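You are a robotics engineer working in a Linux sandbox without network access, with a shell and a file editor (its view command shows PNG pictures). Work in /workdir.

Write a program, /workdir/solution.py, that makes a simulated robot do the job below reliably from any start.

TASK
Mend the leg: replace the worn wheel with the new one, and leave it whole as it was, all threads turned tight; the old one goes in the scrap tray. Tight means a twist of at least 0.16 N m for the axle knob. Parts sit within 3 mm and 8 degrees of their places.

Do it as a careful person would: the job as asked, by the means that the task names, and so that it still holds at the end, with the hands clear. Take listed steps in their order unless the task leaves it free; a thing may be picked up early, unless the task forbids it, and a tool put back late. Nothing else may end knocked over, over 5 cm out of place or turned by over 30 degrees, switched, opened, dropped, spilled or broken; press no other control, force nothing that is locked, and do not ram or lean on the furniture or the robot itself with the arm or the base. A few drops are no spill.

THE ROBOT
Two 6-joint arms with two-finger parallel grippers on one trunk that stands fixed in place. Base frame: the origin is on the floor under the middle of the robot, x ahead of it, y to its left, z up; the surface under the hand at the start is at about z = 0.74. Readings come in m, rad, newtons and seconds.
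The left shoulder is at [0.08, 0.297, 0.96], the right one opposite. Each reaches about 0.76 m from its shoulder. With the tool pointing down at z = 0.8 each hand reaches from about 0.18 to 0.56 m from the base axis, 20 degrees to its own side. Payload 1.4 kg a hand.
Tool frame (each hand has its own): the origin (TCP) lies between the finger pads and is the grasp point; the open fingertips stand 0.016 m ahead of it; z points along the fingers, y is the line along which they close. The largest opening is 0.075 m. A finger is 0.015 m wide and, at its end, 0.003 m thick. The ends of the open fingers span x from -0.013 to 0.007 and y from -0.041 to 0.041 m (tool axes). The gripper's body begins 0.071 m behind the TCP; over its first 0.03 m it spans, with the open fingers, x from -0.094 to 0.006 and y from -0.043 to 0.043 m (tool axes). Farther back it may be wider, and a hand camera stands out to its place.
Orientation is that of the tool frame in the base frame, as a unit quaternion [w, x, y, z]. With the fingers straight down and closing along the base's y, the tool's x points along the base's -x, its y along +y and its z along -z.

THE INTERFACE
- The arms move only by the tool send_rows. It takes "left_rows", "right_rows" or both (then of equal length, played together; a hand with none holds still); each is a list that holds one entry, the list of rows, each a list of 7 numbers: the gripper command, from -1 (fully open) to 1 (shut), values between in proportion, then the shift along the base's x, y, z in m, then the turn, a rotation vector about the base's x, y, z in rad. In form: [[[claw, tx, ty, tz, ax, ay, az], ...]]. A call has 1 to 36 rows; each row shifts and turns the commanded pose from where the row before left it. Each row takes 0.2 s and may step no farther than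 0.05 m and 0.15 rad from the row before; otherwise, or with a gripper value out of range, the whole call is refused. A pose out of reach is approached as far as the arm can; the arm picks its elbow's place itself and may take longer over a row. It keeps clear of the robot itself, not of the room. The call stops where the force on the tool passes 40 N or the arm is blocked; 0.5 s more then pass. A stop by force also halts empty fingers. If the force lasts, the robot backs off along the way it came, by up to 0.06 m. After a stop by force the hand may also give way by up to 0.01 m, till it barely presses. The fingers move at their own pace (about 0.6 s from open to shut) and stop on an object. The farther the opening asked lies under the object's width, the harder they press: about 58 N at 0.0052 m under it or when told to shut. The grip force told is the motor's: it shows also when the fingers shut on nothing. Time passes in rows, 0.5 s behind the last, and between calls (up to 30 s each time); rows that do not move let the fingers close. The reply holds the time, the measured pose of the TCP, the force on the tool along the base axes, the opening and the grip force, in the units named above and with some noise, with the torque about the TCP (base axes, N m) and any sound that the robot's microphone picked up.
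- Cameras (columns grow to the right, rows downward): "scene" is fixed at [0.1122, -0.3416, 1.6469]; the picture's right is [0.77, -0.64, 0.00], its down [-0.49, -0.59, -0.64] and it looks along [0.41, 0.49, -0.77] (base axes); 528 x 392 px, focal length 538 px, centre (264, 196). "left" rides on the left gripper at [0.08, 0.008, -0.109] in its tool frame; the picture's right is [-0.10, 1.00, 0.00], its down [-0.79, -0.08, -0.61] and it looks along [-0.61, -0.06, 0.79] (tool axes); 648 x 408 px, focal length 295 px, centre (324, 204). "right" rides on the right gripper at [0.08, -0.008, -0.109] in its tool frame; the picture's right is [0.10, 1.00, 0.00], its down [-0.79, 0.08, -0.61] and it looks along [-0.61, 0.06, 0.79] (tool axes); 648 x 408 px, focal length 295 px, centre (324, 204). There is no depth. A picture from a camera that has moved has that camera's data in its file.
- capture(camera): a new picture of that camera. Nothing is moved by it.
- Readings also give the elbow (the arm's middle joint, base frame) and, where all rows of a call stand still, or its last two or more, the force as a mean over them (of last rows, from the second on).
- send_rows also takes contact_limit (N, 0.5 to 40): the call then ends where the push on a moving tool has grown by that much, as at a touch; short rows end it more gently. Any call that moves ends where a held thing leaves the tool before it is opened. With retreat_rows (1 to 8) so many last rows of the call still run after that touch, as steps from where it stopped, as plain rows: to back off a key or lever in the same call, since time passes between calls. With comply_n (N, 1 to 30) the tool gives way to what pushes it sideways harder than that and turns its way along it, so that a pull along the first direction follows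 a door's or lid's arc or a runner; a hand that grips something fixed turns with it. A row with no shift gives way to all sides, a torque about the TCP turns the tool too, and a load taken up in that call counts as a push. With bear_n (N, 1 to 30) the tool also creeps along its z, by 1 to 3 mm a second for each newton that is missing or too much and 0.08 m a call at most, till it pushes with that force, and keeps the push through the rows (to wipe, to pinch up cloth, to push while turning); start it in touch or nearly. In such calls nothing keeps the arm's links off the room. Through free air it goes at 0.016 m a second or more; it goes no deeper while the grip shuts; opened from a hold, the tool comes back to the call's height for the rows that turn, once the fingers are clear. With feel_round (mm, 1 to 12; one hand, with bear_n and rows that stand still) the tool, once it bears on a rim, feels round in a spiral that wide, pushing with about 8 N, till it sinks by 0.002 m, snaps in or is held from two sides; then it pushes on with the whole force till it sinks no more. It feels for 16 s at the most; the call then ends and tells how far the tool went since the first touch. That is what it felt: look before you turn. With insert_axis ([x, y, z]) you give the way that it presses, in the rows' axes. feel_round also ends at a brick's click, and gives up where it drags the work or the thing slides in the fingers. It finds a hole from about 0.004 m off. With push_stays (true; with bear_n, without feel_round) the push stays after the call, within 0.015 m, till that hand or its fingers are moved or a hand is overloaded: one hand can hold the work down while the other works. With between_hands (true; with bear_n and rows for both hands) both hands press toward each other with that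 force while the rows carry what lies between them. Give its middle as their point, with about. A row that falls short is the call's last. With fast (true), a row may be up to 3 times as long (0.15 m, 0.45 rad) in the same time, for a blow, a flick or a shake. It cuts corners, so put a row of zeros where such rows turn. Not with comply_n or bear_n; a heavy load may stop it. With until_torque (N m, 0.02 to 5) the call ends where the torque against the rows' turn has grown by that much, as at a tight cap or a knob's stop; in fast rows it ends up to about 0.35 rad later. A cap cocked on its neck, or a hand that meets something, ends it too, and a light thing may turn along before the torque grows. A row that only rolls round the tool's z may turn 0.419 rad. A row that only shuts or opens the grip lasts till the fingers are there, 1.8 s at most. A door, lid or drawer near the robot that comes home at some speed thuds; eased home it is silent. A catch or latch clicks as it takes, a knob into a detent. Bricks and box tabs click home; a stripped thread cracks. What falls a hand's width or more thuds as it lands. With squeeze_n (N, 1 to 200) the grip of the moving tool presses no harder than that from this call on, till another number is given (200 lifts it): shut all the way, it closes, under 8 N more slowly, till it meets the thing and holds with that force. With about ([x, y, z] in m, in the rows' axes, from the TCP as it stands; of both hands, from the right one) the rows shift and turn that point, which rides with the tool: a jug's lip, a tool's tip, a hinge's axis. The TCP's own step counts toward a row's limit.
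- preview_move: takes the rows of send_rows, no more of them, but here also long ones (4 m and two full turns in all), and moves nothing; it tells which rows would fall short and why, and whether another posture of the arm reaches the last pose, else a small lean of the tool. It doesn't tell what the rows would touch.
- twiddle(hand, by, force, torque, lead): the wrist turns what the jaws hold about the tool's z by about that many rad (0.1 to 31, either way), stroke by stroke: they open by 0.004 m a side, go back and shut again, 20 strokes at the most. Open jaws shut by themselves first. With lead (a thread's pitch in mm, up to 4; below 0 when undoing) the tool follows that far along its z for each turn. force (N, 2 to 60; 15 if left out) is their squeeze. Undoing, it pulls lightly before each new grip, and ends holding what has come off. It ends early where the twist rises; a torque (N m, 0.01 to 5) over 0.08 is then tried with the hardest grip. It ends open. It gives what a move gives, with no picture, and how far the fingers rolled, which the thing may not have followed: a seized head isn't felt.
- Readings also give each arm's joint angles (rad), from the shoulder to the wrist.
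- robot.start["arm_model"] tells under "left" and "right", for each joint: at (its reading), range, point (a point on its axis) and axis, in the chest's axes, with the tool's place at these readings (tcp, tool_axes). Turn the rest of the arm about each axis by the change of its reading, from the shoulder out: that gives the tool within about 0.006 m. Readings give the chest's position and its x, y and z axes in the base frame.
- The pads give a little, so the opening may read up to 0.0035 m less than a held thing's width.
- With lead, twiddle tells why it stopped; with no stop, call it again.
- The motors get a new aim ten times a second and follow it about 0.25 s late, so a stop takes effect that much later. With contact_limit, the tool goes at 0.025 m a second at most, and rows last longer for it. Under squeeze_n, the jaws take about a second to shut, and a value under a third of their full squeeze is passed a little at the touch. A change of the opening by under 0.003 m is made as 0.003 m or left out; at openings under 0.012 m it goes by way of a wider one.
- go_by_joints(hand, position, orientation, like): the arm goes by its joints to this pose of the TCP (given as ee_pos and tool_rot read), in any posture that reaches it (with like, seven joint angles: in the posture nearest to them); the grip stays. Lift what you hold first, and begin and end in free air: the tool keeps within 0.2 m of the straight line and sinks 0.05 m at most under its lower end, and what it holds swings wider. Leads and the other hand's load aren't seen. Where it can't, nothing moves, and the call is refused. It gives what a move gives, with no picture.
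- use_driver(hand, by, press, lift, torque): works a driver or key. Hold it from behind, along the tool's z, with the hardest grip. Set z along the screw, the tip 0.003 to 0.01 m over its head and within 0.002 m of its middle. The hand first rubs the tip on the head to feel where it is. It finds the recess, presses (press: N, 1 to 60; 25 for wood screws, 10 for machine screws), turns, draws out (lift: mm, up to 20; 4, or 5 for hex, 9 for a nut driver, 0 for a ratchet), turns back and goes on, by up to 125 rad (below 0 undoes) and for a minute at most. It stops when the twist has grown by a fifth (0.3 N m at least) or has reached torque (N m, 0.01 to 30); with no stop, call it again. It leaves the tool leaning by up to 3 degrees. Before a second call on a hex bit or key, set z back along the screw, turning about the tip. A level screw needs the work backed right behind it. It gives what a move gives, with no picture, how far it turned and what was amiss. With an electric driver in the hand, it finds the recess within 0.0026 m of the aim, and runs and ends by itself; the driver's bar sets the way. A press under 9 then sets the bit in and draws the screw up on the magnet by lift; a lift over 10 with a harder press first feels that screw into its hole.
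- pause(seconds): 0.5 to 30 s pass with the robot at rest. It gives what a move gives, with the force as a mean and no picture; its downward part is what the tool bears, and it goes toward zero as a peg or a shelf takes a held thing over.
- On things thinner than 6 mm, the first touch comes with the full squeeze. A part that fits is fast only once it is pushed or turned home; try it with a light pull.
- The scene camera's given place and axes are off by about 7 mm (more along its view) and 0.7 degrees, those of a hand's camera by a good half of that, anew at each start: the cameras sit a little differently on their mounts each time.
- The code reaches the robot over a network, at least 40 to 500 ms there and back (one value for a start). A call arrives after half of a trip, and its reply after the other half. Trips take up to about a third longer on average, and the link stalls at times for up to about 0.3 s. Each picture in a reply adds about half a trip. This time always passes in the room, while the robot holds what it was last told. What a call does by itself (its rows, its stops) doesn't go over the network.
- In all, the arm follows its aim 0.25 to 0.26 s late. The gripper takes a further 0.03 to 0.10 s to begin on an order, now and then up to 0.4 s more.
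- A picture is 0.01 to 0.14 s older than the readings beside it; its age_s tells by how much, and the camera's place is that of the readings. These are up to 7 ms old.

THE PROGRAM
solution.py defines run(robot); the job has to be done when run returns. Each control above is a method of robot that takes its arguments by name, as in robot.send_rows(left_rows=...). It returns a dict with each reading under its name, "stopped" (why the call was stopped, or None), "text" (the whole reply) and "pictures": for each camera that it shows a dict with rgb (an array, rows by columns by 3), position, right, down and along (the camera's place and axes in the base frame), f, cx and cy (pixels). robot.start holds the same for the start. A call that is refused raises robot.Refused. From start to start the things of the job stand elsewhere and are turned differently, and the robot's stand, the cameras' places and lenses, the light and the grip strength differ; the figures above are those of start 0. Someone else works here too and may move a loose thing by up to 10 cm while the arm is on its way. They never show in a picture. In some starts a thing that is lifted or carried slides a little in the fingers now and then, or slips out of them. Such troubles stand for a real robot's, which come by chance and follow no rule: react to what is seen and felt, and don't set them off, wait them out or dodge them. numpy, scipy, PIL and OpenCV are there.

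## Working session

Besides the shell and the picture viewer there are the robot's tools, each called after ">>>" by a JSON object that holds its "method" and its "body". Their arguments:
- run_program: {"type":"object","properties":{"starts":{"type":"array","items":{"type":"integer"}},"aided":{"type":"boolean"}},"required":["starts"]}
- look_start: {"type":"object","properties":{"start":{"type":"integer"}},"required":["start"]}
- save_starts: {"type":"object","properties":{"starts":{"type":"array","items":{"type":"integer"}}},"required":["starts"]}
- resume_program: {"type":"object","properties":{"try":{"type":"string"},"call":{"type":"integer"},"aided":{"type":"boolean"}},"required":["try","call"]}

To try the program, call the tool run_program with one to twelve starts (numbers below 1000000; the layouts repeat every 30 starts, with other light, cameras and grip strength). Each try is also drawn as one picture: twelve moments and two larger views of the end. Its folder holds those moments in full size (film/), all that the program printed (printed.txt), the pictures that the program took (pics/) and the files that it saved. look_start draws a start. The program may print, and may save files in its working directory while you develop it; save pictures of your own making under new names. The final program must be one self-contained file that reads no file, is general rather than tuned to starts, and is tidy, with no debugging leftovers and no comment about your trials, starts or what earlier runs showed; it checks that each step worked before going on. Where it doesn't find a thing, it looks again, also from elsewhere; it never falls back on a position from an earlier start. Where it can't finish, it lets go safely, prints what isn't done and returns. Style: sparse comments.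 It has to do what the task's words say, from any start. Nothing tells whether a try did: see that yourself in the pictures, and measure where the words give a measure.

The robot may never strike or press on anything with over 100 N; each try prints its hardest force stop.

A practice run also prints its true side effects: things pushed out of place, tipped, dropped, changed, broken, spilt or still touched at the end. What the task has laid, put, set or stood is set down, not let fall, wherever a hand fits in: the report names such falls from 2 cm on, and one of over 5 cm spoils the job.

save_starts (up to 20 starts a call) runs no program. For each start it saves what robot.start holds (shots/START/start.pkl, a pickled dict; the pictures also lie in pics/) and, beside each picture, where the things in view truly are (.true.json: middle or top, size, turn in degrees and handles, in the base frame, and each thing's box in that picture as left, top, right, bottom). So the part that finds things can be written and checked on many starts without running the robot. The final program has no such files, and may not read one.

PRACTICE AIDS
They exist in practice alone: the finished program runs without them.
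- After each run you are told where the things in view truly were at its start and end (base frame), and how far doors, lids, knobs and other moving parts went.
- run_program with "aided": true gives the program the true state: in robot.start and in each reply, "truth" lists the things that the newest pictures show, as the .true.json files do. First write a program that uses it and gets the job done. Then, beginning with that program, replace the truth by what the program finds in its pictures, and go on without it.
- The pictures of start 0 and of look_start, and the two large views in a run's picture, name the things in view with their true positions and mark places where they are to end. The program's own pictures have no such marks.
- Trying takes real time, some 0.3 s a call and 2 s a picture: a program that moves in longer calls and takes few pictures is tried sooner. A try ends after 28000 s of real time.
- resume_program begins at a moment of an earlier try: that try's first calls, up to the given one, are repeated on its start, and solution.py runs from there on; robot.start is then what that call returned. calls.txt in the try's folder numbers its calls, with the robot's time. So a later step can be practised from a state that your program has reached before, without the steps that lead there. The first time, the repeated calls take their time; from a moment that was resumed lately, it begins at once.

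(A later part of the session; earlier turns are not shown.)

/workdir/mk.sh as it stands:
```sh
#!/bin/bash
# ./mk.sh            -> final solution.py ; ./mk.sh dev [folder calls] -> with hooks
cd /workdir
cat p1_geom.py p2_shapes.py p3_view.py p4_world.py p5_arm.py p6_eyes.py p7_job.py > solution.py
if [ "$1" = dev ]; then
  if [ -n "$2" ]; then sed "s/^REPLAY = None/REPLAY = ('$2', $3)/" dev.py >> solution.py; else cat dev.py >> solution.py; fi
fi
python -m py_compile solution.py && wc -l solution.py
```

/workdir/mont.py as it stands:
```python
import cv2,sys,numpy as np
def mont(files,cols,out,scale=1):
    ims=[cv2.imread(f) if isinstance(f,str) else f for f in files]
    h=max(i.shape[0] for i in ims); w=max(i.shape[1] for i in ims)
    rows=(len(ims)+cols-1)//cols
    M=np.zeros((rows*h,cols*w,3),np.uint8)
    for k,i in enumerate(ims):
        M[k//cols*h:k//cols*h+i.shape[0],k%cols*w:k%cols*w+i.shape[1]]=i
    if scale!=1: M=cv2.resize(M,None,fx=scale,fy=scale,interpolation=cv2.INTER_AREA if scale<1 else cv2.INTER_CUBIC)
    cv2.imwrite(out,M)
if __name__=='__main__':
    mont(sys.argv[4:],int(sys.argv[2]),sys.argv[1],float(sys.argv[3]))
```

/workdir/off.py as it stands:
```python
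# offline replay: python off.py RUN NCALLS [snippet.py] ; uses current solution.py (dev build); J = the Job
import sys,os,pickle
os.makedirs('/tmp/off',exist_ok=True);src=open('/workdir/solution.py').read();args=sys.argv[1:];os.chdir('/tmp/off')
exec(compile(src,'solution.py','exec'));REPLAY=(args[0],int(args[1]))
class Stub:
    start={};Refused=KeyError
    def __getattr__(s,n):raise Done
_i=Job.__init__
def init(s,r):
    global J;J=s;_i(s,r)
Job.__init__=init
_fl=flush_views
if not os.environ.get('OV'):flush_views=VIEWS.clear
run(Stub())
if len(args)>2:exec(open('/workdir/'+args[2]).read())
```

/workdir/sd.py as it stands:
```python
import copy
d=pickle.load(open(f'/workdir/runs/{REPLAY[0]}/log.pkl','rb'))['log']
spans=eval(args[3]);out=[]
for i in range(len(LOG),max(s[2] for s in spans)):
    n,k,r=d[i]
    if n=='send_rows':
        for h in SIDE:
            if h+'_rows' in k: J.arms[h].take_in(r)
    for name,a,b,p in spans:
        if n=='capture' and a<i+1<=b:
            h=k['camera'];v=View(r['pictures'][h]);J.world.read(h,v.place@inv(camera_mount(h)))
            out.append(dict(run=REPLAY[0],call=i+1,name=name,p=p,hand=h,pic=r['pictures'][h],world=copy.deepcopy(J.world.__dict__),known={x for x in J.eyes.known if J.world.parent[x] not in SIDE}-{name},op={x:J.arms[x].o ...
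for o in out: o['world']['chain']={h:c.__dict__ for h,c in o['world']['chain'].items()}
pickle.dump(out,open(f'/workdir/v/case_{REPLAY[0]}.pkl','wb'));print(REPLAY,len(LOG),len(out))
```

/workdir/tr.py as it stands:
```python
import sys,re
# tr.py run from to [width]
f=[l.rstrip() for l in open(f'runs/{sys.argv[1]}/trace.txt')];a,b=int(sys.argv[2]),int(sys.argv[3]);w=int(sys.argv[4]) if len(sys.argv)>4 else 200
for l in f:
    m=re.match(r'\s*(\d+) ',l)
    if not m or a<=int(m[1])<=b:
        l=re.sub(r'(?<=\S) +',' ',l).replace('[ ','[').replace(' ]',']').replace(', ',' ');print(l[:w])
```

```bash
cd /workdir && python tr.py 032_start57 334 378 200 | cut -c1-175 | head -80
```

```text
334 r t556 n1 at [503.6 -267.3 789.5] az49.1 lag [0.1 0.2 -0.5] [0.4 -0.1 -0.1] f [-0.3 -0.6 -0.6] [-0.01 -0.02 0.03] w53.6
334 clasp right worn wheel
335 r t557 n3 at [503.2 -267.7 789.6] az49.1 lag [-0.3 -0.2 -0.4] [0.1 -0.1 -0.1] f [-0.1 -0.3 0.2] [0.0 0.01 0.04] w32.2 {'squeeze_n': 55}
336 r t558 n1 at [497.9 -268.4 812.] az49.0 lag [-5.2 -1.1 -12.7] [-0.2 1.8 -0.1] f [0.7 0.8 -2.5] [-0.01 -0.03 -0.02] w32.2
336 set_down right tray
337 r t560 n9 at [502.2 -261.5 943.] az5.3 lag [-0.6 2.6 3.9] [0.1 0.3 0.7] f [2.9 0.7 -0.5] [0.02 0.06 0.01] w32.2
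339 see r tray 0.42/14 innov [0.1 0.2 -0.4] [0. -0. 0.6] | true [511. -265. 754.] tilt 0 yaw -86.0 est [504.6 -265.6 741.3] 5.1
340 >> ['heard: thud']
340 r t565 n6 at [503. -263.3 944.9] az4.9 lag [0.4 -0.4 2.2] [0.1 -0.2 0.] f [-0.8 0.7 -0.1] [0.0 0.0 0.0] w0.0
340 refind right worn wheel
341 r t567 n2 at [503.8 -263.1 945.4] az4.8 lag [1.2 -0.1 2.7] [0.1 -0.3 -0.1] f [-0.5 0.8 0.7] [0.03 0.01 0.01] w75.0
342 r t568 n1 at [505. -263.4 950.2] az4.6 lag [1.2 -0.4 4.9] [0. -0.5 -0.2] f [3.7 1.5 1.4] [0.01 0.02 0.01] w75.0
342 withdraw left
342 inspect right worn wheel [0.505 -0.263 0.9]
344 r t570 n6 at [482. -265.3 918.] az4.3 lag [-0. -0.1 0.2] [-0. 0.1 -0.4] f [1.6 1.0 0.8] [0.0 0.02 -0.01] w75.0
346 see r worn wheel 0.48/153 | in leg [221.3 68.5 4.3] lean 1.0 yaw 146.6 | true [512. -262. 744.] tilt 0 yaw -161.0 est [503.8 -263.2 745.3] 59.9
346 FOUND 340 worn wheel from (array([503. -263. 945.]) False) true [0.512 -0.262 0.764] 0 est [504. -263. 745.] 1 table True
346 -> worn wheel 2 False right 8 66
346 -> worn wheel 2 True right 8 66
346 withdraw left
346 take right worn wheel
346 grasp right worn wheel
347 approach right worn wheel [-0.001 0.001 0.046]
348 r t590 n2 at [482.2 -265.3 918.] az4.4 lag [0.2 -0.4 0.2] [0.1 -0.3 -0.4] f [1.2 0.1 0.2] [-0.02 -0.02 0.01] w54.0
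349 r t592 n3 at [504.2 -264.3 865.7] az4.5 lag [0.8 -1.1 4.7] [0.1 -0.7 -0.3] f [-3.0 -0.6 -0.2] [0.02 0.02 0.0] w54.0
351 see r worn wheel 0.50/146 innov [0.4 -0.5 -1.] [-0.3 -0.1 0.] | in leg [221.2 68.9 3.7] lean 0.8 yaw 146.6 | true [512. -262. 744.] tilt 0 yaw -161.0 est [504.1 -263.2 744
352 r t595 n2 at [505.8 -264.5 824.7] az4.5 lag [2.2 -1.1 4.5] [0.1 -0.7 -0.3] f [-1.9 -0.1 -0.2] [0.0 0.0 0.01] w54.0
354 see r worn wheel 0.51/148 innov [0.3 0.1 -0.3] [-0.3 -0.1 0.] | in leg [221.1 68.9 3.5] lean 0.6 yaw 146.6 | true [512. -262. 744.] tilt 0 yaw -161.0 est [504.2 -263. 744.
355 r t599 n1 at [505.2 -263.6 794.9] az4.5 lag [1.7 0.5 4.9] [0.3 -0.6 -0.1] f [-0.6 -0.3 0.2] [-0.03 -0.02 0.02] w54.0 {'contact_limit': 9}
357 see r worn wheel 0.45/134 innov [0.8 0.6 -0.2] [-0.1 -0.1 0.] | in leg [220.5 69. 3.5] lean 0.5 yaw 146.6 | true [512. -262. 744.] tilt 0 yaw -161.0 est [504.2 -262.4 744.
358 r t602 n1 at [503. -264.2 789.2] az4.5 lag [-0.4 -1.5 -0.9] [0.2 -0.1 -0.2] f [0.1 0.3 0.2] [-0.01 0.0 -0.02] w54.0
359 r t603 n1 at [503. -264. 789.] az4.7 lag [-0.5 -0.6 -1.1] [-0.1 0. 0.] f [-4.1 -0.6 0.1] [0.03 -0.06 0.05] w54.0
360 r t604 n1 at [504.2 -262.8 790.2] az4.8 lag [0.8 -0.3 0.1] [-0.1 -0.1 0.] f [-1.0 0.0 -0.2] [0.01 -0.01 0.03] w54.0
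360 clasp right worn wheel
361 r t605 n3 at [504.5 -262.7 789.7] az4.6 lag [1.1 -0.2 -0.4] [-0.3 -0.2 -0.2] f [-0.8 -0.4 0.6] [0.04 0.02 0.03] w32.2 {'squeeze_n': 55}
362 r t606 n1 at [499.8 -263.5 815.1] az4.6 lag [-4.6 -1.4 -9.7] [-0.2 1.6 -0.] f [-0.7 0.5 -2.3] [0.01 -0.01 0.01] w32.2
362 set_down right tray
363 r t608 n6 at [503.8 -263.6 940.8] az4.6 lag [-0.3 1.1 1.6] [-0. 0.4 0.] f [-3.0 -0.2 -2.9] [0.02 0.01 0.02] w32.2
365 see r tray 0.40/13 innov [0.1 -0.7 -0.4] [0. -0. 0.4] | true [511. -265. 754.] tilt 0 yaw -86.0 est [504.5 -265.4 741.2] 5.2
366 r t612 n6 at [503.9 -264.4 838.5] az4.7 lag [-0.4 1.2 3.1] [0. 0.4 0.2] f [2.2 -0.1 -1.4] [0.07 -0.02 0.02] w32.2
368 see r worn wheel 0.46/126 innov [-0.5 -0.4 -0.5] [-0.3 0.3 -0.] | in leg [223. 68. 51.6] lean 0.6 yaw 146.7 inhand [6.2 -0.1 45.4] | true [511. -265. 792.] tilt 0 yaw -161
369 r t616 n1 at [502.8 -265.7 805.8] az4.4 lag [-1.4 -0.2 2.7] [-0.1 0.5 -0.1] f [-0.8 0.4 -1.0] [-0.02 -0.02 0.02] w32.2 {'contact_limit': 9}
369 sink [0.504 -0.265 0.779]
370 r t617 n1 at [502.6 -265.6 802.5] az4.3 lag [-1.6 -0. 0.7] [-0.1 0.5 -0.1] f [1.1 0.7 -0.4] [0.01 -0.01 -0.05] w32.2
371 r t618 n1 at [503. -265.2 797.7] az4.4 lag [-1.2 0.6 -0.1] [-0.1 0.5 -0.] f [-1.9 0.7 0.1] [-0.02 -0.01 0.04] w32.2
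372 r t619 n1 at [503.1 -265.3 794.2] az4.3 lag [-1.1 0. 0.4] [-0.1 0.5 -0.2] f [-2.0 -0.1 -1.5] [-0.06 0.0 0.03] w32.2
373 r t620 n1 at [504. -265.3 790.2] az4.3 lag [-0.2 0.2 0.4] [-0.1 0.4 -0.1] f [0.5 -0.6 -1.4] [-0.04 0.02 0.03] w32.2
374 r t620 n1 at [504.3 -265.1 789.3] az4.3 lag [0.1 0.5 3.5] [-0.1 0.4 -0.1] f [0.5 0.0 1.3] [-0.05 0.01 0.0] w32.2
375 r t621 n1 at [504.3 -265.2 789.] az4.3 lag [0.1 0.2 7.2] [-0.1 0.4 -0.2] f [1.0 0.0 3.1] [-0.06 0.1 -0.05] w32.2
376 r t622 n1 at [504.3 -265.2 789.7] az4.3 lag [0.1 0.3 0.9] [-0.1 0.3 -0.2] f [0.3 0.2 -0.9] [0.0 0.02 0.0] w32.2
377 see r worn wheel 0.50/136 innov [0. 0.1 0.] [0.2 -0. 0.] | in leg [223.7 69. 3.3] lean 0.3 yaw 146.4 inhand [6.2 -0.1 45.4] | true [512. -266. 744.] tilt 0 yaw -161.0 est 
377 let_go right worn wheel
378 r t624 n2 at [503.3 -265.3 789.8] az4.4 lag [-0.9 0.1 0.8] [-0.1 0.5 -0.] f [0.7 0.1 -0.7] [-0.01 0.0 -0.03] w54.2
```

```bash
cd /workdir && cat pics.py; for s in 41 47; do python tr.py 032_start$s 133 190 170 | grep "see\|MISS\|inspect" | grep -v "knob *$" | cut -c1-150; echo; done; python tr.py 032_start46 478 530 170 | grep "see\|MISS\|inspect" | grep -v "knob *$"| cut -c1-150
```

```text
# pics.py out cols scale RUN:from:to[:hand] ... -> montage of raw captures
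import pickle,sys,numpy as np,cv2
from mont import mont
ims=[]
for a in sys.argv[4:]:
    w=a.split(':');d=pickle.load(open(f'runs/{w[0]}/log.pkl','rb'))['log']
    for i in range(int(w[1])-1,min(int(w[2]),len(d))):
        n,k,r=d[i]
        if n=='capture' and (len(w)<4 or k['camera'][0]==w[3]):
            im=np.ascontiguousarray(r['pictures'][k['camera']]['rgb'][:300,:,::-1]);cv2.putText(im,f'{w[0]} {i+1}',(5,292),0,.5,(0,255,255),1);ims.append(im)
mont(ims,int(sys.argv[2]),sys.argv[1],float(sys.argv[3]));print(len(ims))
141 MISS l knob 0.15/9 innov [-0.6 -1.3 -18.4] [-0.4 0.1 0.2]
141 inspect left knob [0.381 0.088 0.898]
145 MISS l knob 0.46/52
148 MISS l knob 0.44/32
150 see r knob 0.56/29 | in leg [80.8 -22.3 22.] lean 45.0 yaw 159.0 | true [373. 71. 826.] tilt 170 yaw -4.0 est [312.3 69.7 762.6] 16.4
150 inspect right knob [0.312 0.07 0.763]
154 MISS r knob 0.44/36
158 see l knob 0.60/58 | in leg [29.9 12.1 101.] lean 171.5 yaw 139.8 | true [373. 71. 826.] tilt 170 yaw -4.0 est [373.8 73.3 841.5] -2.8
158 inspect left knob [0.374 0.073 0.842]
162 MISS l knob 0.48/53
166 see r knob 0.63/39 | in leg [408.5 217.3 44.4] lean 90.0 yaw -42.1 | true [373. 71. 826.] tilt 170 yaw -4.0 est [197.3 -319.7 785.6] 175.3
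166 inspect right knob [0.197 -0.32 0.786]
172 MISS r knob 0.47/34
176 MISS l knob 0.50/23
180 MISS r knob 0.49/19
184 MISS l knob 0.49/29
188 MISS r knob 0.42/19

141 MISS r knob 0.30/21 innov [-0.8 -0.1 20.6] [0.1 0.1 -13.2]
141 inspect right knob [0.471 -0.045 0.896]
145 MISS r knob 0.67/28
148 MISS r knob 0.43/26
149 MISS l knob 0.47/29
152 MISS r knob 0.60/24
156 MISS l knob 0.46/28
160 MISS r knob 0.42/22
164 MISS l knob 0.40/27
168 see r knob 0.49/34 | in leg [18.1 -6. 60.8] lean 22.1 yaw 122.2 | true [475. -3. 822.] tilt 141 yaw 111.0 est [454.4 -54.1 801.7] 3.9
168 inspect right knob [0.454 -0.054 0.802]
172 MISS r knob 0.50/35
176 see l knob 0.49/40 | in leg [-27.3 -8.7 99.5] lean 140.3 yaw 172.3 | true [475. -3. 822.] tilt 141 yaw 111.0 est [473.5 -13. 840.4] 54.1
176 inspect left knob [0.473 -0.013 0.84]
180 MISS l knob 0.47/37

483 inspect right knob [0.362 -0.062 0.895]
487 MISS r knob 0.48/27
490 MISS r knob 0.48/19
492 MISS l knob 0.43/33
495 MISS r knob 0.45/17
499 see l knob 0.63/45 | in leg [-82.2 -19.1 91.8] lean 110.8 yaw -90.7 | true [365. -47. 824.] tilt 100 yaw -126.0 est [332.7 38.8 832.5] 154.9
499 inspect left knob [0.333 0.039 0.832]
503 MISS l knob 0.47/30
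507 MISS r knob 0.52/22
511 MISS l knob 0.52/25
515 MISS r knob 0.57/26
519 see l knob 0.48/34 | in leg [-132.5 321.3 2.4] lean 30.3 yaw 110.2 | true [365. -47. 824.] tilt 100 yaw -126.0 est [663.4 -55.5 742.2] -4.1
519 inspect left knob [0.663 -0.056 0.742]
523 see l knob 0.57/44 | in leg [-125.1 313.8 4.1] lean 38.5 yaw 107.9 | true [365. -47. 824.] tilt 100 yaw -126.0 est [653.5 -59.1 743.9] -6.4
530 MISS r knob 0.20/6 innov [-9.3 -7.9 -28.5] [-0.2 1.8 -2.1]
```

```bash
cd /workdir && python pics.py v/m.jpg 3 1 032_start41:141:145 032_start41:162:162 032_start47:141:145 032_start47:180:180 032_start46:487:487 032_start46:499:503 032_start42:291:300
```

```text
11
```

View /workdir/v/m.jpg

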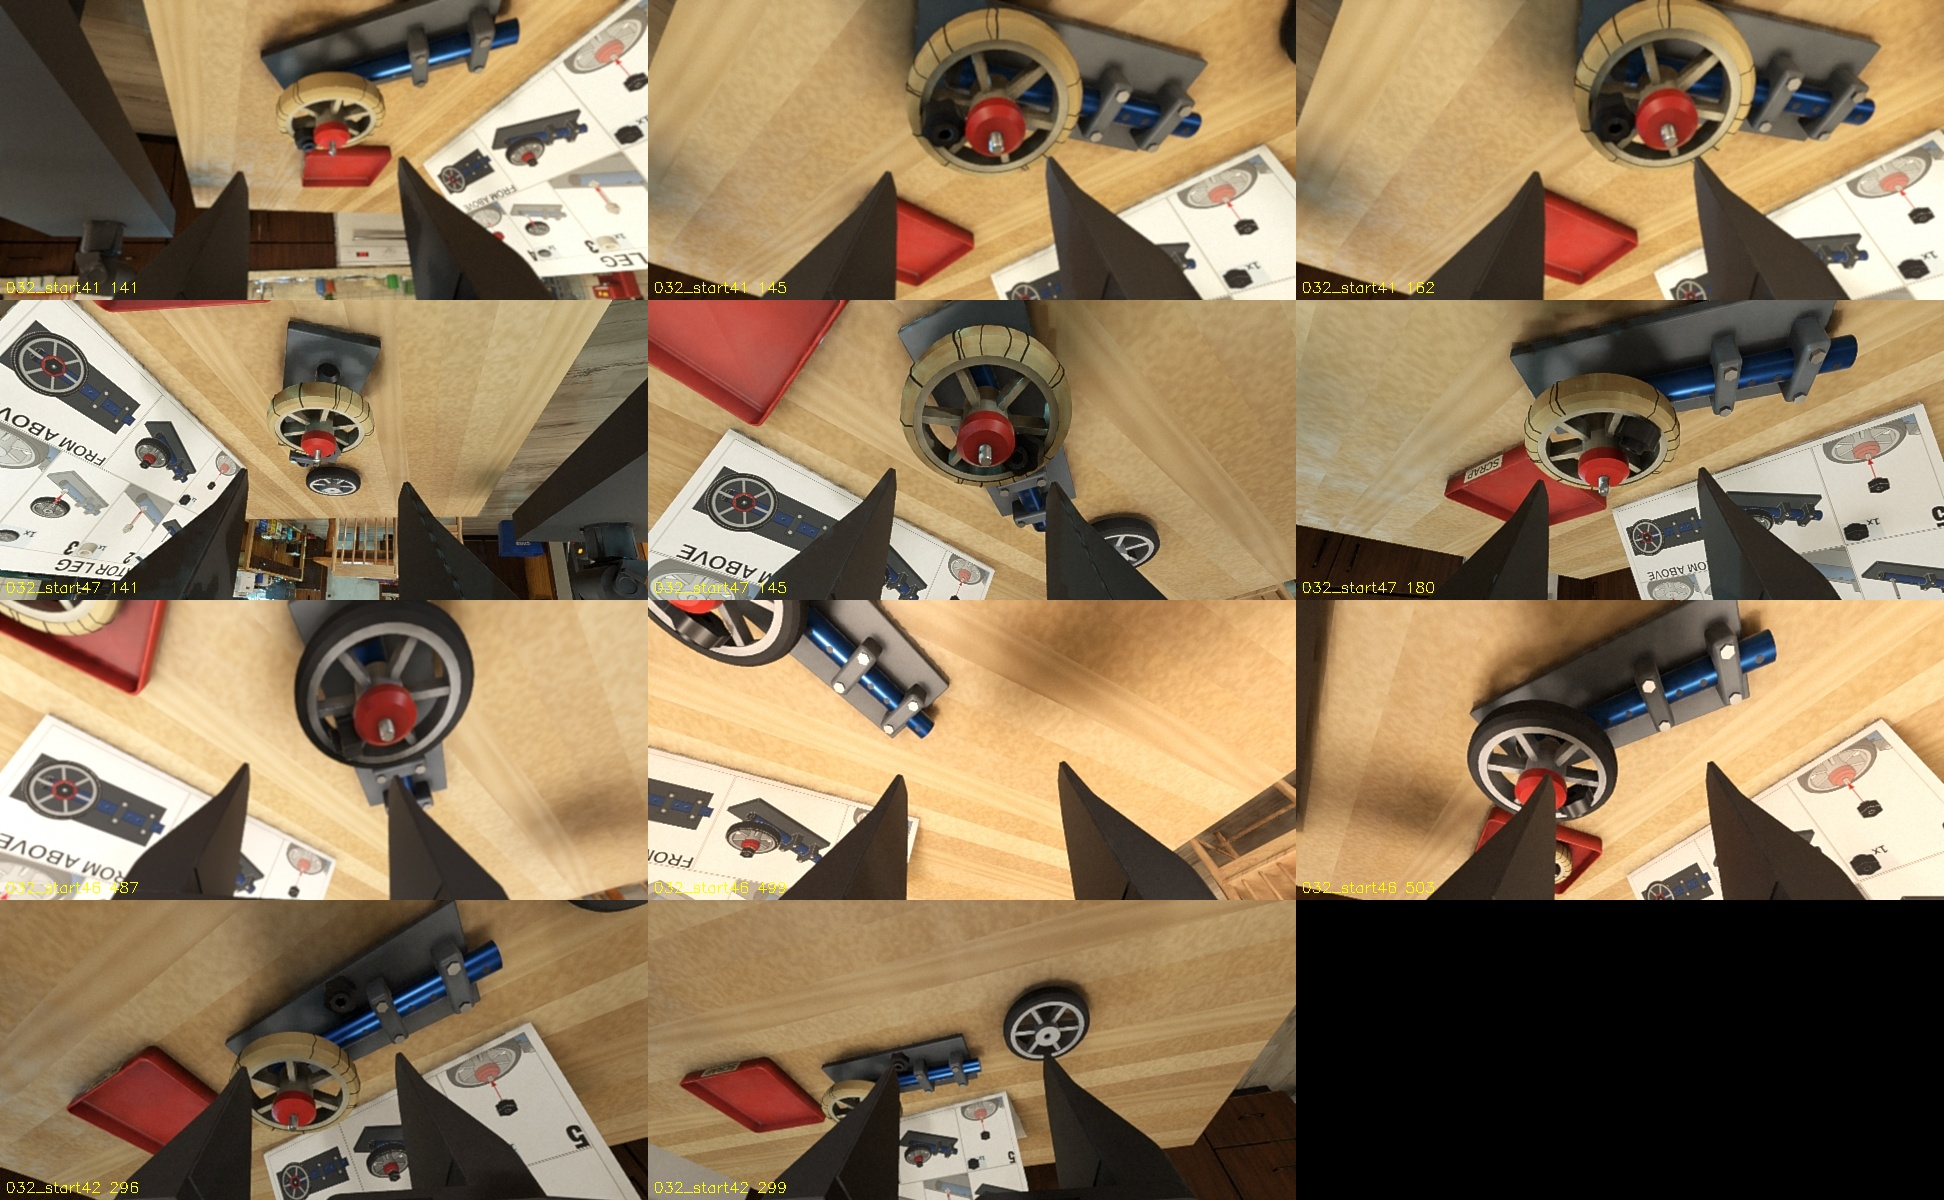

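```bash
cd /workdir && rm -f extra.py && ./mk.sh dev && (python off.py 032_start41 120 sd.py "[('knob',135,189,(374,73,838))]"; python off.py 032_start47 120 sd.py "[('knob',135,181,(474,-10,836))]"; python off.py 032_start54 160 sd.py "[('cover',175,184,(436,-143,838)),('cover',205,263,(202,234,7))]") 2>&1 | grep -v ^calls | tail &
cd /workdir && sleep 2; (python off.py 032_start46 110 sd.py "[('knob',481,572,(353,-46,834))]"; python off.py 032_start42 240 sd.py "[('knob',263,270,(470,84,754)),('knob',290,337,(497,84,764))]") 2>&1 | grep -v ^calls | tail; wait; cp old/v31/solution.py solution.py
```

```text
1619 solution.py
('032_start46', 110) 110 22
('032_start42', 240) 240 13
('032_start41', 120) 120 13
('032_start47', 120) 120 12
('032_start54', 160) 160 15
```

```bash
cd /workdir && ls && cmp solution.py old/v31/solution.py && echo same && wc -l solution.py && ls extra.py 2>&1
```

```text
__pycache__
ba.py
cases.py
cov.py
crop.py
dev.py
dim.pkl
dim0.py
dim1.0.pkl
dim1.5.pkl
draw.py
e1.pkl
e2.pkl
ed.py
err.py
err2.py
err3.py
err4.py
extra_drop.py
fing.pkl
fing.py
fing2.py
fingO.pkl
kc.py
kin.py
kinpart.py
kt.py
mk.sh
mod0.py
mont.py
off.py
old
p1_geom.py
p2_shapes.py
p3_view.py
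p4_world.py
p5_arm.py
p6_eyes.py
p7_job.py
pics
pics.py
runs
sc.py
scan.py
sd.py
shots
show.py
sj.py
sn.py
solution.py
start0
t1.py
t2.py
t3.py
top.py
tr.py
v
vis0.py
vt.py
vt2.py
vt3.py
vt4.py
x1.py
xlib.py
same
1517 solution.py
ls: cannot access 'extra.py': No such file or directory
```

```bash
cd /workdir && cmp solution.py old/v31/solution.py && echo same && ls runs | tail -20
```

```text
same
031_start123
031_start124
031_start125
031_start126
031_start127
031_start128
031_start129
031_start132
032_start36
032_start39
032_start41
032_start42
032_start43
032_start45
032_start46
032_start47
032_start52
032_start53
032_start54
032_start57
```

>>> {"method": "run_program", "body": {"starts": [220,221,223,224,225,226,227,228,229,230,231,233], "aided": false}}

```text
start 220: the program ran to its end; ended at 932 s after 512 calls; force stops 0; side effects: none; picture: runs/033_start220/film.png
truly, at the start (base frame, m): clamped rollator leg middle [0.454, 0.007, 0.803], turned -93.0 degrees; new wheel middle [0.484, 0.269, 0.76], turned -67.0 degrees; hub cover middle [0.451, -0.06, 0.844], turned -93.0 degrees; axle knob middle [0.451, -0.06, 0.862], turned -93.0 degrees; worn wheel middle [0.451, -0.06, 0.817], turned -93.0 degrees; leg scrap top [0.475, -0.265, 0.744], turned -66.0 degrees; scrap tray middle [0.475, -0.265, 0.754], turned -66.0 degrees
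truly, at the end (base frame, m): clamped rollator leg middle [0.454, 0.007, 0.803], turned -93.0 degrees; new wheel middle [0.451, -0.06, 0.817], turned -106.0 degrees; hub cover middle [0.451, -0.06, 0.844], turned -91.0 degrees; axle knob middle [0.451, -0.06, 0.862], turned -79.0 degrees; worn wheel middle [0.472, -0.267, 0.764], turned -119.0 degrees; leg scrap top [0.475, -0.265, 0.744], turned -66.0 degrees; scrap tray middle [0.475, -0.265, 0.754], turned -66.0 degrees

start 221: the program ran to its end; ended at 758 s after 502 calls; force stops 0; side effects: none; picture: runs/033_start221/film.png
truly, at the start (base frame, m): clamped rollator leg middle [0.447, 0.14, 0.803], turned -143.0 degrees; new wheel middle [0.534, 0.364, 0.76], turned -100.0 degrees; hub cover middle [0.393, 0.099, 0.844], turned -143.0 degrees; axle knob middle [0.393, 0.099, 0.862], turned -143.0 degrees; worn wheel middle [0.393, 0.099, 0.817], turned -143.0 degrees; leg scrap top [0.521, -0.169, 0.744], turned -79.0 degrees; scrap tray middle [0.521, -0.169, 0.754], turned -79.0 degrees
truly, at the end (base frame, m): clamped rollator leg middle [0.447, 0.14, 0.803], turned -143.0 degrees; new wheel middle [0.394, 0.099, 0.817], turned -139.0 degrees; hub cover middle [0.394, 0.099, 0.844], turned -145.0 degrees; axle knob middle [0.393, 0.099, 0.862], turned -151.0 degrees; worn wheel middle [0.516, -0.175, 0.764], turned -180.0 degrees; leg scrap top [0.521, -0.169, 0.744], turned -79.0 degrees; scrap tray middle [0.521, -0.169, 0.754], turned -79.0 degrees

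start 223: the program ran to its end; ended at 794 s after 511 calls; force stops 0; side effects: none; picture: runs/033_start223/film.png
truly, at the start (base frame, m): clamped rollator leg middle [0.477, -0.016, 0.803], turned -89.0 degrees; new wheel middle [0.565, 0.211, 0.76], turned -81.0 degrees; hub cover middle [0.478, -0.083, 0.844], turned -89.0 degrees; axle knob middle [0.478, -0.083, 0.862], turned -89.0 degrees; worn wheel middle [0.478, -0.083, 0.817], turned -89.0 degrees; leg scrap top [0.573, -0.305, 0.744], turned -74.0 degrees
truly, at the end (base frame, m): clamped rollator leg middle [0.477, -0.016, 0.803], turned -89.0 degrees; new wheel middle [0.479, -0.083, 0.817], turned -113.0 degrees; hub cover middle [0.479, -0.083, 0.844], turned -86.0 degrees; axle knob middle [0.478, -0.083, 0.862], turned -93.0 degrees; worn wheel middle [0.568, -0.307, 0.764], turned -121.0 degrees; leg scrap top [0.573, -0.305, 0.744], turned -74.0 degrees; scrap tray middle [0.573, -0.305, 0.754], turned -74.0 degrees

start 224: the program ran to its end; ended at 854 s after 497 calls; force stops 0; side effects: none; picture: runs/033_start224/film.png
truly, at the start (base frame, m): clamped rollator leg middle [0.413, 0.03, 0.803], turned -53.0 degrees; new wheel middle [0.494, 0.285, 0.76], turned -97.0 degrees; hub cover middle [0.454, -0.024, 0.844], turned -53.0 degrees; axle knob middle [0.454, -0.024, 0.862], turned -53.0 degrees; worn wheel middle [0.454, -0.024, 0.817], turned -53.0 degrees; leg scrap top [0.47, -0.257, 0.744], turned -83.0 degrees; scrap tray middle [0.47, -0.257, 0.754], turned -83.0 degrees
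truly, at the end (base frame, m): clamped rollator leg middle [0.413, 0.03, 0.803], turned -53.0 degrees; new wheel middle [0.454, -0.024, 0.817], turned -134.0 degrees; hub cover middle [0.454, -0.024, 0.844], turned -40.0 degrees; axle knob middle [0.454, -0.024, 0.862], turned -27.0 degrees; worn wheel middle [0.464, -0.259, 0.764], turned -79.0 degrees; leg scrap top [0.47, -0.257, 0.744], turned -83.0 degrees; scrap tray middle [0.47, -0.257, 0.754], turned -83.0 degrees

start 225: the program ran to its end; ended at 821 s after 520 calls; force stops 0; side effects: none; picture: runs/033_start225/film.png
truly, at the start (base frame, m): clamped rollator leg middle [0.479, 0.032, 0.803], turned -99.0 degrees; new wheel middle [0.444, 0.255, 0.76], turned -91.0 degrees; hub cover middle [0.469, -0.034, 0.844], turned -99.0 degrees; axle knob middle [0.469, -0.034, 0.862], turned -99.0 degrees; worn wheel middle [0.469, -0.034, 0.817], turned -99.0 degrees; leg scrap top [0.42, -0.231, 0.744], turned -101.0 degrees; scrap tray middle [0.42, -0.231, 0.754], turned -101.0 degrees
truly, at the end (base frame, m): clamped rollator leg middle [0.479, 0.032, 0.803], turned -99.0 degrees; new wheel middle [0.469, -0.034, 0.817], turned -124.0 degrees; hub cover middle [0.469, -0.034, 0.844], turned -101.0 degrees; axle knob middle [0.469, -0.034, 0.862], turned -86.0 degrees; worn wheel middle [0.415, -0.234, 0.764], turned -118.0 degrees; leg scrap top [0.42, -0.231, 0.744], turned -101.0 degrees; scrap tray middle [0.42, -0.231, 0.754], turned -101.0 degrees

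start 226: the program ran to its end; ended at 829 s after 507 calls; force stops 0; side effects: none; picture: runs/033_start226/film.png
truly, at the start (base frame, m): clamped rollator leg middle [0.359, 0.016, 0.803], turned -115.0 degrees; new wheel middle [0.435, 0.275, 0.76], turned -80.0 degrees; hub cover middle [0.331, -0.045, 0.844], turned -115.0 degrees; axle knob middle [0.331, -0.045, 0.862], turned -115.0 degrees; worn wheel middle [0.331, -0.045, 0.817], turned -115.0 degrees; leg scrap top [0.433, -0.274, 0.744], turned -80.0 degrees; scrap tray middle [0.433, -0.274, 0.754], turned -80.0 degrees
truly, at the end (base frame, m): clamped rollator leg middle [0.359, 0.016, 0.803], turned -115.0 degrees; new wheel middle [0.332, -0.045, 0.817], turned -129.0 degrees; hub cover middle [0.331, -0.045, 0.844], turned -96.0 degrees; axle knob middle [0.331, -0.045, 0.862], turned -135.0 degrees; worn wheel middle [0.429, -0.274, 0.764], turned -155.0 degrees; leg scrap top [0.433, -0.274, 0.744], turned -80.0 degrees; scrap tray middle [0.433, -0.274, 0.754], turned -80.0 degrees

start 227: the program ran to its end; ended at 825 s after 513 calls; force stops 0; side effects: none; picture: runs/033_start227/film.png
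truly, at the start (base frame, m): clamped rollator leg middle [0.509, 0.023, 0.803], turned -118.0 degrees; new wheel middle [0.551, 0.273, 0.76], turned -79.0 degrees; hub cover middle [0.477, -0.037, 0.844], turned -118.0 degrees; axle knob middle [0.477, -0.037, 0.862], turned -118.0 degrees; worn wheel middle [0.477, -0.037, 0.817], turned -118.0 degrees; leg scrap top [0.552, -0.253, 0.744], turned -100.0 degrees
truly, at the end (base frame, m): clamped rollator leg middle [0.509, 0.023, 0.803], turned -118.0 degrees; new wheel middle [0.478, -0.037, 0.817], turned -115.0 degrees; hub cover middle [0.478, -0.037, 0.844], turned -119.0 degrees; axle knob middle [0.477, -0.037, 0.862], turned -86.0 degrees; worn wheel middle [0.555, -0.254, 0.764], turned -150.0 degrees; leg scrap top [0.552, -0.253, 0.744], turned -100.0 degrees; scrap tray middle [0.552, -0.253, 0.754], turned -100.0 degrees

start 228: the program ran to its end; ended at 977 s after 705 calls; force stops 0; side effects: none; picture: runs/033_start228/film.png
truly, at the start (base frame, m): clamped rollator leg middle [0.475, 0.115, 0.803], turned -55.0 degrees; new wheel middle [0.513, 0.367, 0.76], turned -88.0 degrees; hub cover middle [0.514, 0.06, 0.844], turned -55.0 degrees; axle knob middle [0.514, 0.06, 0.862], turned -55.0 degrees; worn wheel middle [0.514, 0.06, 0.817], turned -55.0 degrees; leg scrap top [0.491, -0.169, 0.744], turned -71.0 degrees; scrap tray middle [0.491, -0.169, 0.754], turned -71.0 degrees
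truly, at the end (base frame, m): clamped rollator leg middle [0.475, 0.115, 0.803], turned -55.0 degrees; new wheel middle [0.514, 0.06, 0.817], turned -125.0 degrees; hub cover middle [0.514, 0.06, 0.844], turned -53.0 degrees; axle knob middle [0.514, 0.06, 0.862], turned -89.0 degrees; worn wheel middle [0.49, -0.172, 0.764], turned -77.0 degrees; leg scrap top [0.492, -0.169, 0.744], turned -71.0 degrees; scrap tray middle [0.492, -0.169, 0.754], turned -71.0 degrees

start 229: the program ran to its end; ended at 844 s after 569 calls; force stops 0; side effects: none; picture: runs/033_start229/film.png
truly, at the start (base frame, m): clamped rollator leg middle [0.45, -0.011, 0.803], turned -126.0 degrees; new wheel middle [0.464, 0.233, 0.76], turned -81.0 degrees; hub cover middle [0.41, -0.065, 0.844], turned -126.0 degrees; axle knob middle [0.41, -0.065, 0.862], turned -126.0 degrees; worn wheel middle [0.41, -0.065, 0.817], turned -126.0 degrees; leg scrap top [0.485, -0.308, 0.744], turned -95.0 degrees; scrap tray middle [0.485, -0.308, 0.754], turned -95.0 degrees
truly, at the end (base frame, m): clamped rollator leg middle [0.45, -0.011, 0.803], turned -126.0 degrees; new wheel middle [0.411, -0.065, 0.817], turned -112.0 degrees; hub cover middle [0.411, -0.065, 0.844], turned -129.0 degrees; axle knob middle [0.41, -0.065, 0.862], turned -148.0 degrees; worn wheel middle [0.483, -0.309, 0.764], turned -159.0 degrees; leg scrap top [0.485, -0.308, 0.744], turned -95.0 degrees; scrap tray middle [0.485, -0.308, 0.754], turned -95.0 degrees

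start 230: the program ran to its end; ended at 808 s after 539 calls; force stops 0; side effects: none; picture: runs/033_start230/film.png
truly, at the start (base frame, m): clamped rollator leg middle [0.509, -0.029, 0.803], turned -131.0 degrees; new wheel middle [0.552, 0.205, 0.76], turned -121.0 degrees; hub cover middle [0.464, -0.08, 0.844], turned -131.0 degrees; axle knob middle [0.464, -0.08, 0.862], turned -131.0 degrees; worn wheel middle [0.464, -0.08, 0.817], turned -131.0 degrees; leg scrap top [0.53, -0.293, 0.744], turned -91.0 degrees; scrap tray middle [0.53, -0.293, 0.754], turned -91.0 degrees
truly, at the end (base frame, m): clamped rollator leg middle [0.509, -0.029, 0.803], turned -131.0 degrees; new wheel middle [0.465, -0.08, 0.817], turned -156.0 degrees; hub cover middle [0.465, -0.08, 0.844], turned -127.0 degrees; axle knob middle [0.464, -0.08, 0.862], turned -151.0 degrees; worn wheel middle [0.526, -0.295, 0.764], turned -158.0 degrees; leg scrap top [0.53, -0.293, 0.744], turned -91.0 degrees; scrap tray middle [0.53, -0.293, 0.754], turned -91.0 degrees

start 231: the program ran to its end; ended at 967 s after 537 calls; force stops 0; side effects: none; picture: runs/033_start231/film.png
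truly, at the start (base frame, m): clamped rollator leg middle [0.492, -0.027, 0.803], turned -92.0 degrees; new wheel middle [0.506, 0.232, 0.76], turned -101.0 degrees; hub cover middle [0.49, -0.095, 0.844], turned -92.0 degrees; axle knob middle [0.49, -0.095, 0.862], turned -92.0 degrees; worn wheel middle [0.49, -0.095, 0.817], turned -92.0 degrees; leg scrap top [0.531, -0.301, 0.744], turned -88.0 degrees; scrap tray middle [0.531, -0.301, 0.754], turned -88.0 degrees
truly, at the end (base frame, m): clamped rollator leg middle [0.492, -0.027, 0.803], turned -92.0 degrees; new wheel middle [0.491, -0.095, 0.817], turned -135.0 degrees; hub cover middle [0.49, -0.094, 0.844], turned -92.0 degrees; axle knob middle [0.49, -0.095, 0.862], turned -94.0 degrees; worn wheel middle [0.524, -0.302, 0.764], turned -116.0 degrees; leg scrap top [0.531, -0.301, 0.744], turned -88.0 degrees; scrap tray middle [0.531, -0.301, 0.754], turned -88.0 degrees

start 233: the program ran to its end; ended at 791 s after 503 calls; force stops 0; side effects: none; picture: runs/033_start233/film.png
truly, at the start (base frame, m): clamped rollator leg middle [0.4, 0.134, 0.803], turned -75.0 degrees; new wheel middle [0.482, 0.381, 0.76], turned -84.0 degrees; hub cover middle [0.418, 0.069, 0.844], turned -75.0 degrees; axle knob middle [0.418, 0.069, 0.862], turned -75.0 degrees; worn wheel middle [0.418, 0.069, 0.817], turned -75.0 degrees; leg scrap top [0.472, -0.16, 0.744], turned -67.0 degrees; scrap tray middle [0.472, -0.16, 0.754], turned -67.0 degrees
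truly, at the end (base frame, m): clamped rollator leg middle [0.4, 0.134, 0.803], turned -75.0 degrees; new wheel middle [0.418, 0.069, 0.817], turned -127.0 degrees; hub cover middle [0.418, 0.068, 0.844], turned -71.0 degrees; axle knob middle [0.418, 0.069, 0.862], turned -96.0 degrees; worn wheel middle [0.467, -0.162, 0.764], turned -96.0 degrees; leg scrap top [0.472, -0.16, 0.744], turned -67.0 degrees; scrap tray middle [0.472, -0.16, 0.754], turned -67.0 degrees
```

```bash
cd /workdir && cmp solution.py old/v31/solution.py && echo same; for d in runs/033_start* runs/031_start*; do echo "$d: printed=$(wc -c < $d/printed.txt) calls=$(wc -l < $d/calls.txt)"; done; ls runs/033_start228; tail -30 runs/033_start228/calls.txt | cut -c1-260
```

```text
same
runs/033_start220: printed=0 calls=512
runs/033_start221: printed=0 calls=502
runs/033_start223: printed=0 calls=511
runs/033_start224: printed=0 calls=497
runs/033_start225: printed=0 calls=520
runs/033_start226: printed=0 calls=507
runs/033_start227: printed=0 calls=513
runs/033_start228: printed=0 calls=705
runs/033_start229: printed=0 calls=569
runs/033_start230: printed=0 calls=539
runs/033_start231: printed=0 calls=537
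runs/033_start233: printed=0 calls=503
runs/031_start112: printed=0 calls=517
runs/031_start120: printed=0 calls=526
runs/031_start121: printed=0 calls=514
runs/031_start122: printed=0 calls=498
runs/031_start123: printed=0 calls=528
runs/031_start124: printed=0 calls=521
runs/031_start125: printed=0 calls=504
runs/031_start126: printed=0 calls=529
runs/031_start127: printed=0 calls=557
runs/031_start128: printed=0 calls=531
runs/031_start129: printed=0 calls=525
runs/031_start132: printed=0 calls=744
calls.txt
film
film.png
pics
printed.txt
solution.py
676 938.8 s send_rows
677 940.7 s send_rows
678 942.9 s send_rows
679 944.1 s send_rows
680 944.2 s capture
681 947.0 s send_rows
682 948.8 s send_rows
683 951.4 s send_rows
684 952.7 s send_rows
685 952.8 s capture
686 955.8 s send_rows
687 958.0 s send_rows
688 959.4 s send_rows
689 960.2 s send_rows
690 961.0 s send_rows
691 961.8 s send_rows
692 962.6 s send_rows
693 963.5 s send_rows
694 964.2 s send_rows
695 965.0 s send_rows
696 966.3 s send_rows
697 967.5 s send_rows
698 969.1 s pause
699 969.1 s capture
700 969.8 s capture
701 970.9 s send_rows
702 971.0 s capture
703 972.2 s send_rows
704 973.4 s send_rows
705 977.0 s send_rows
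```

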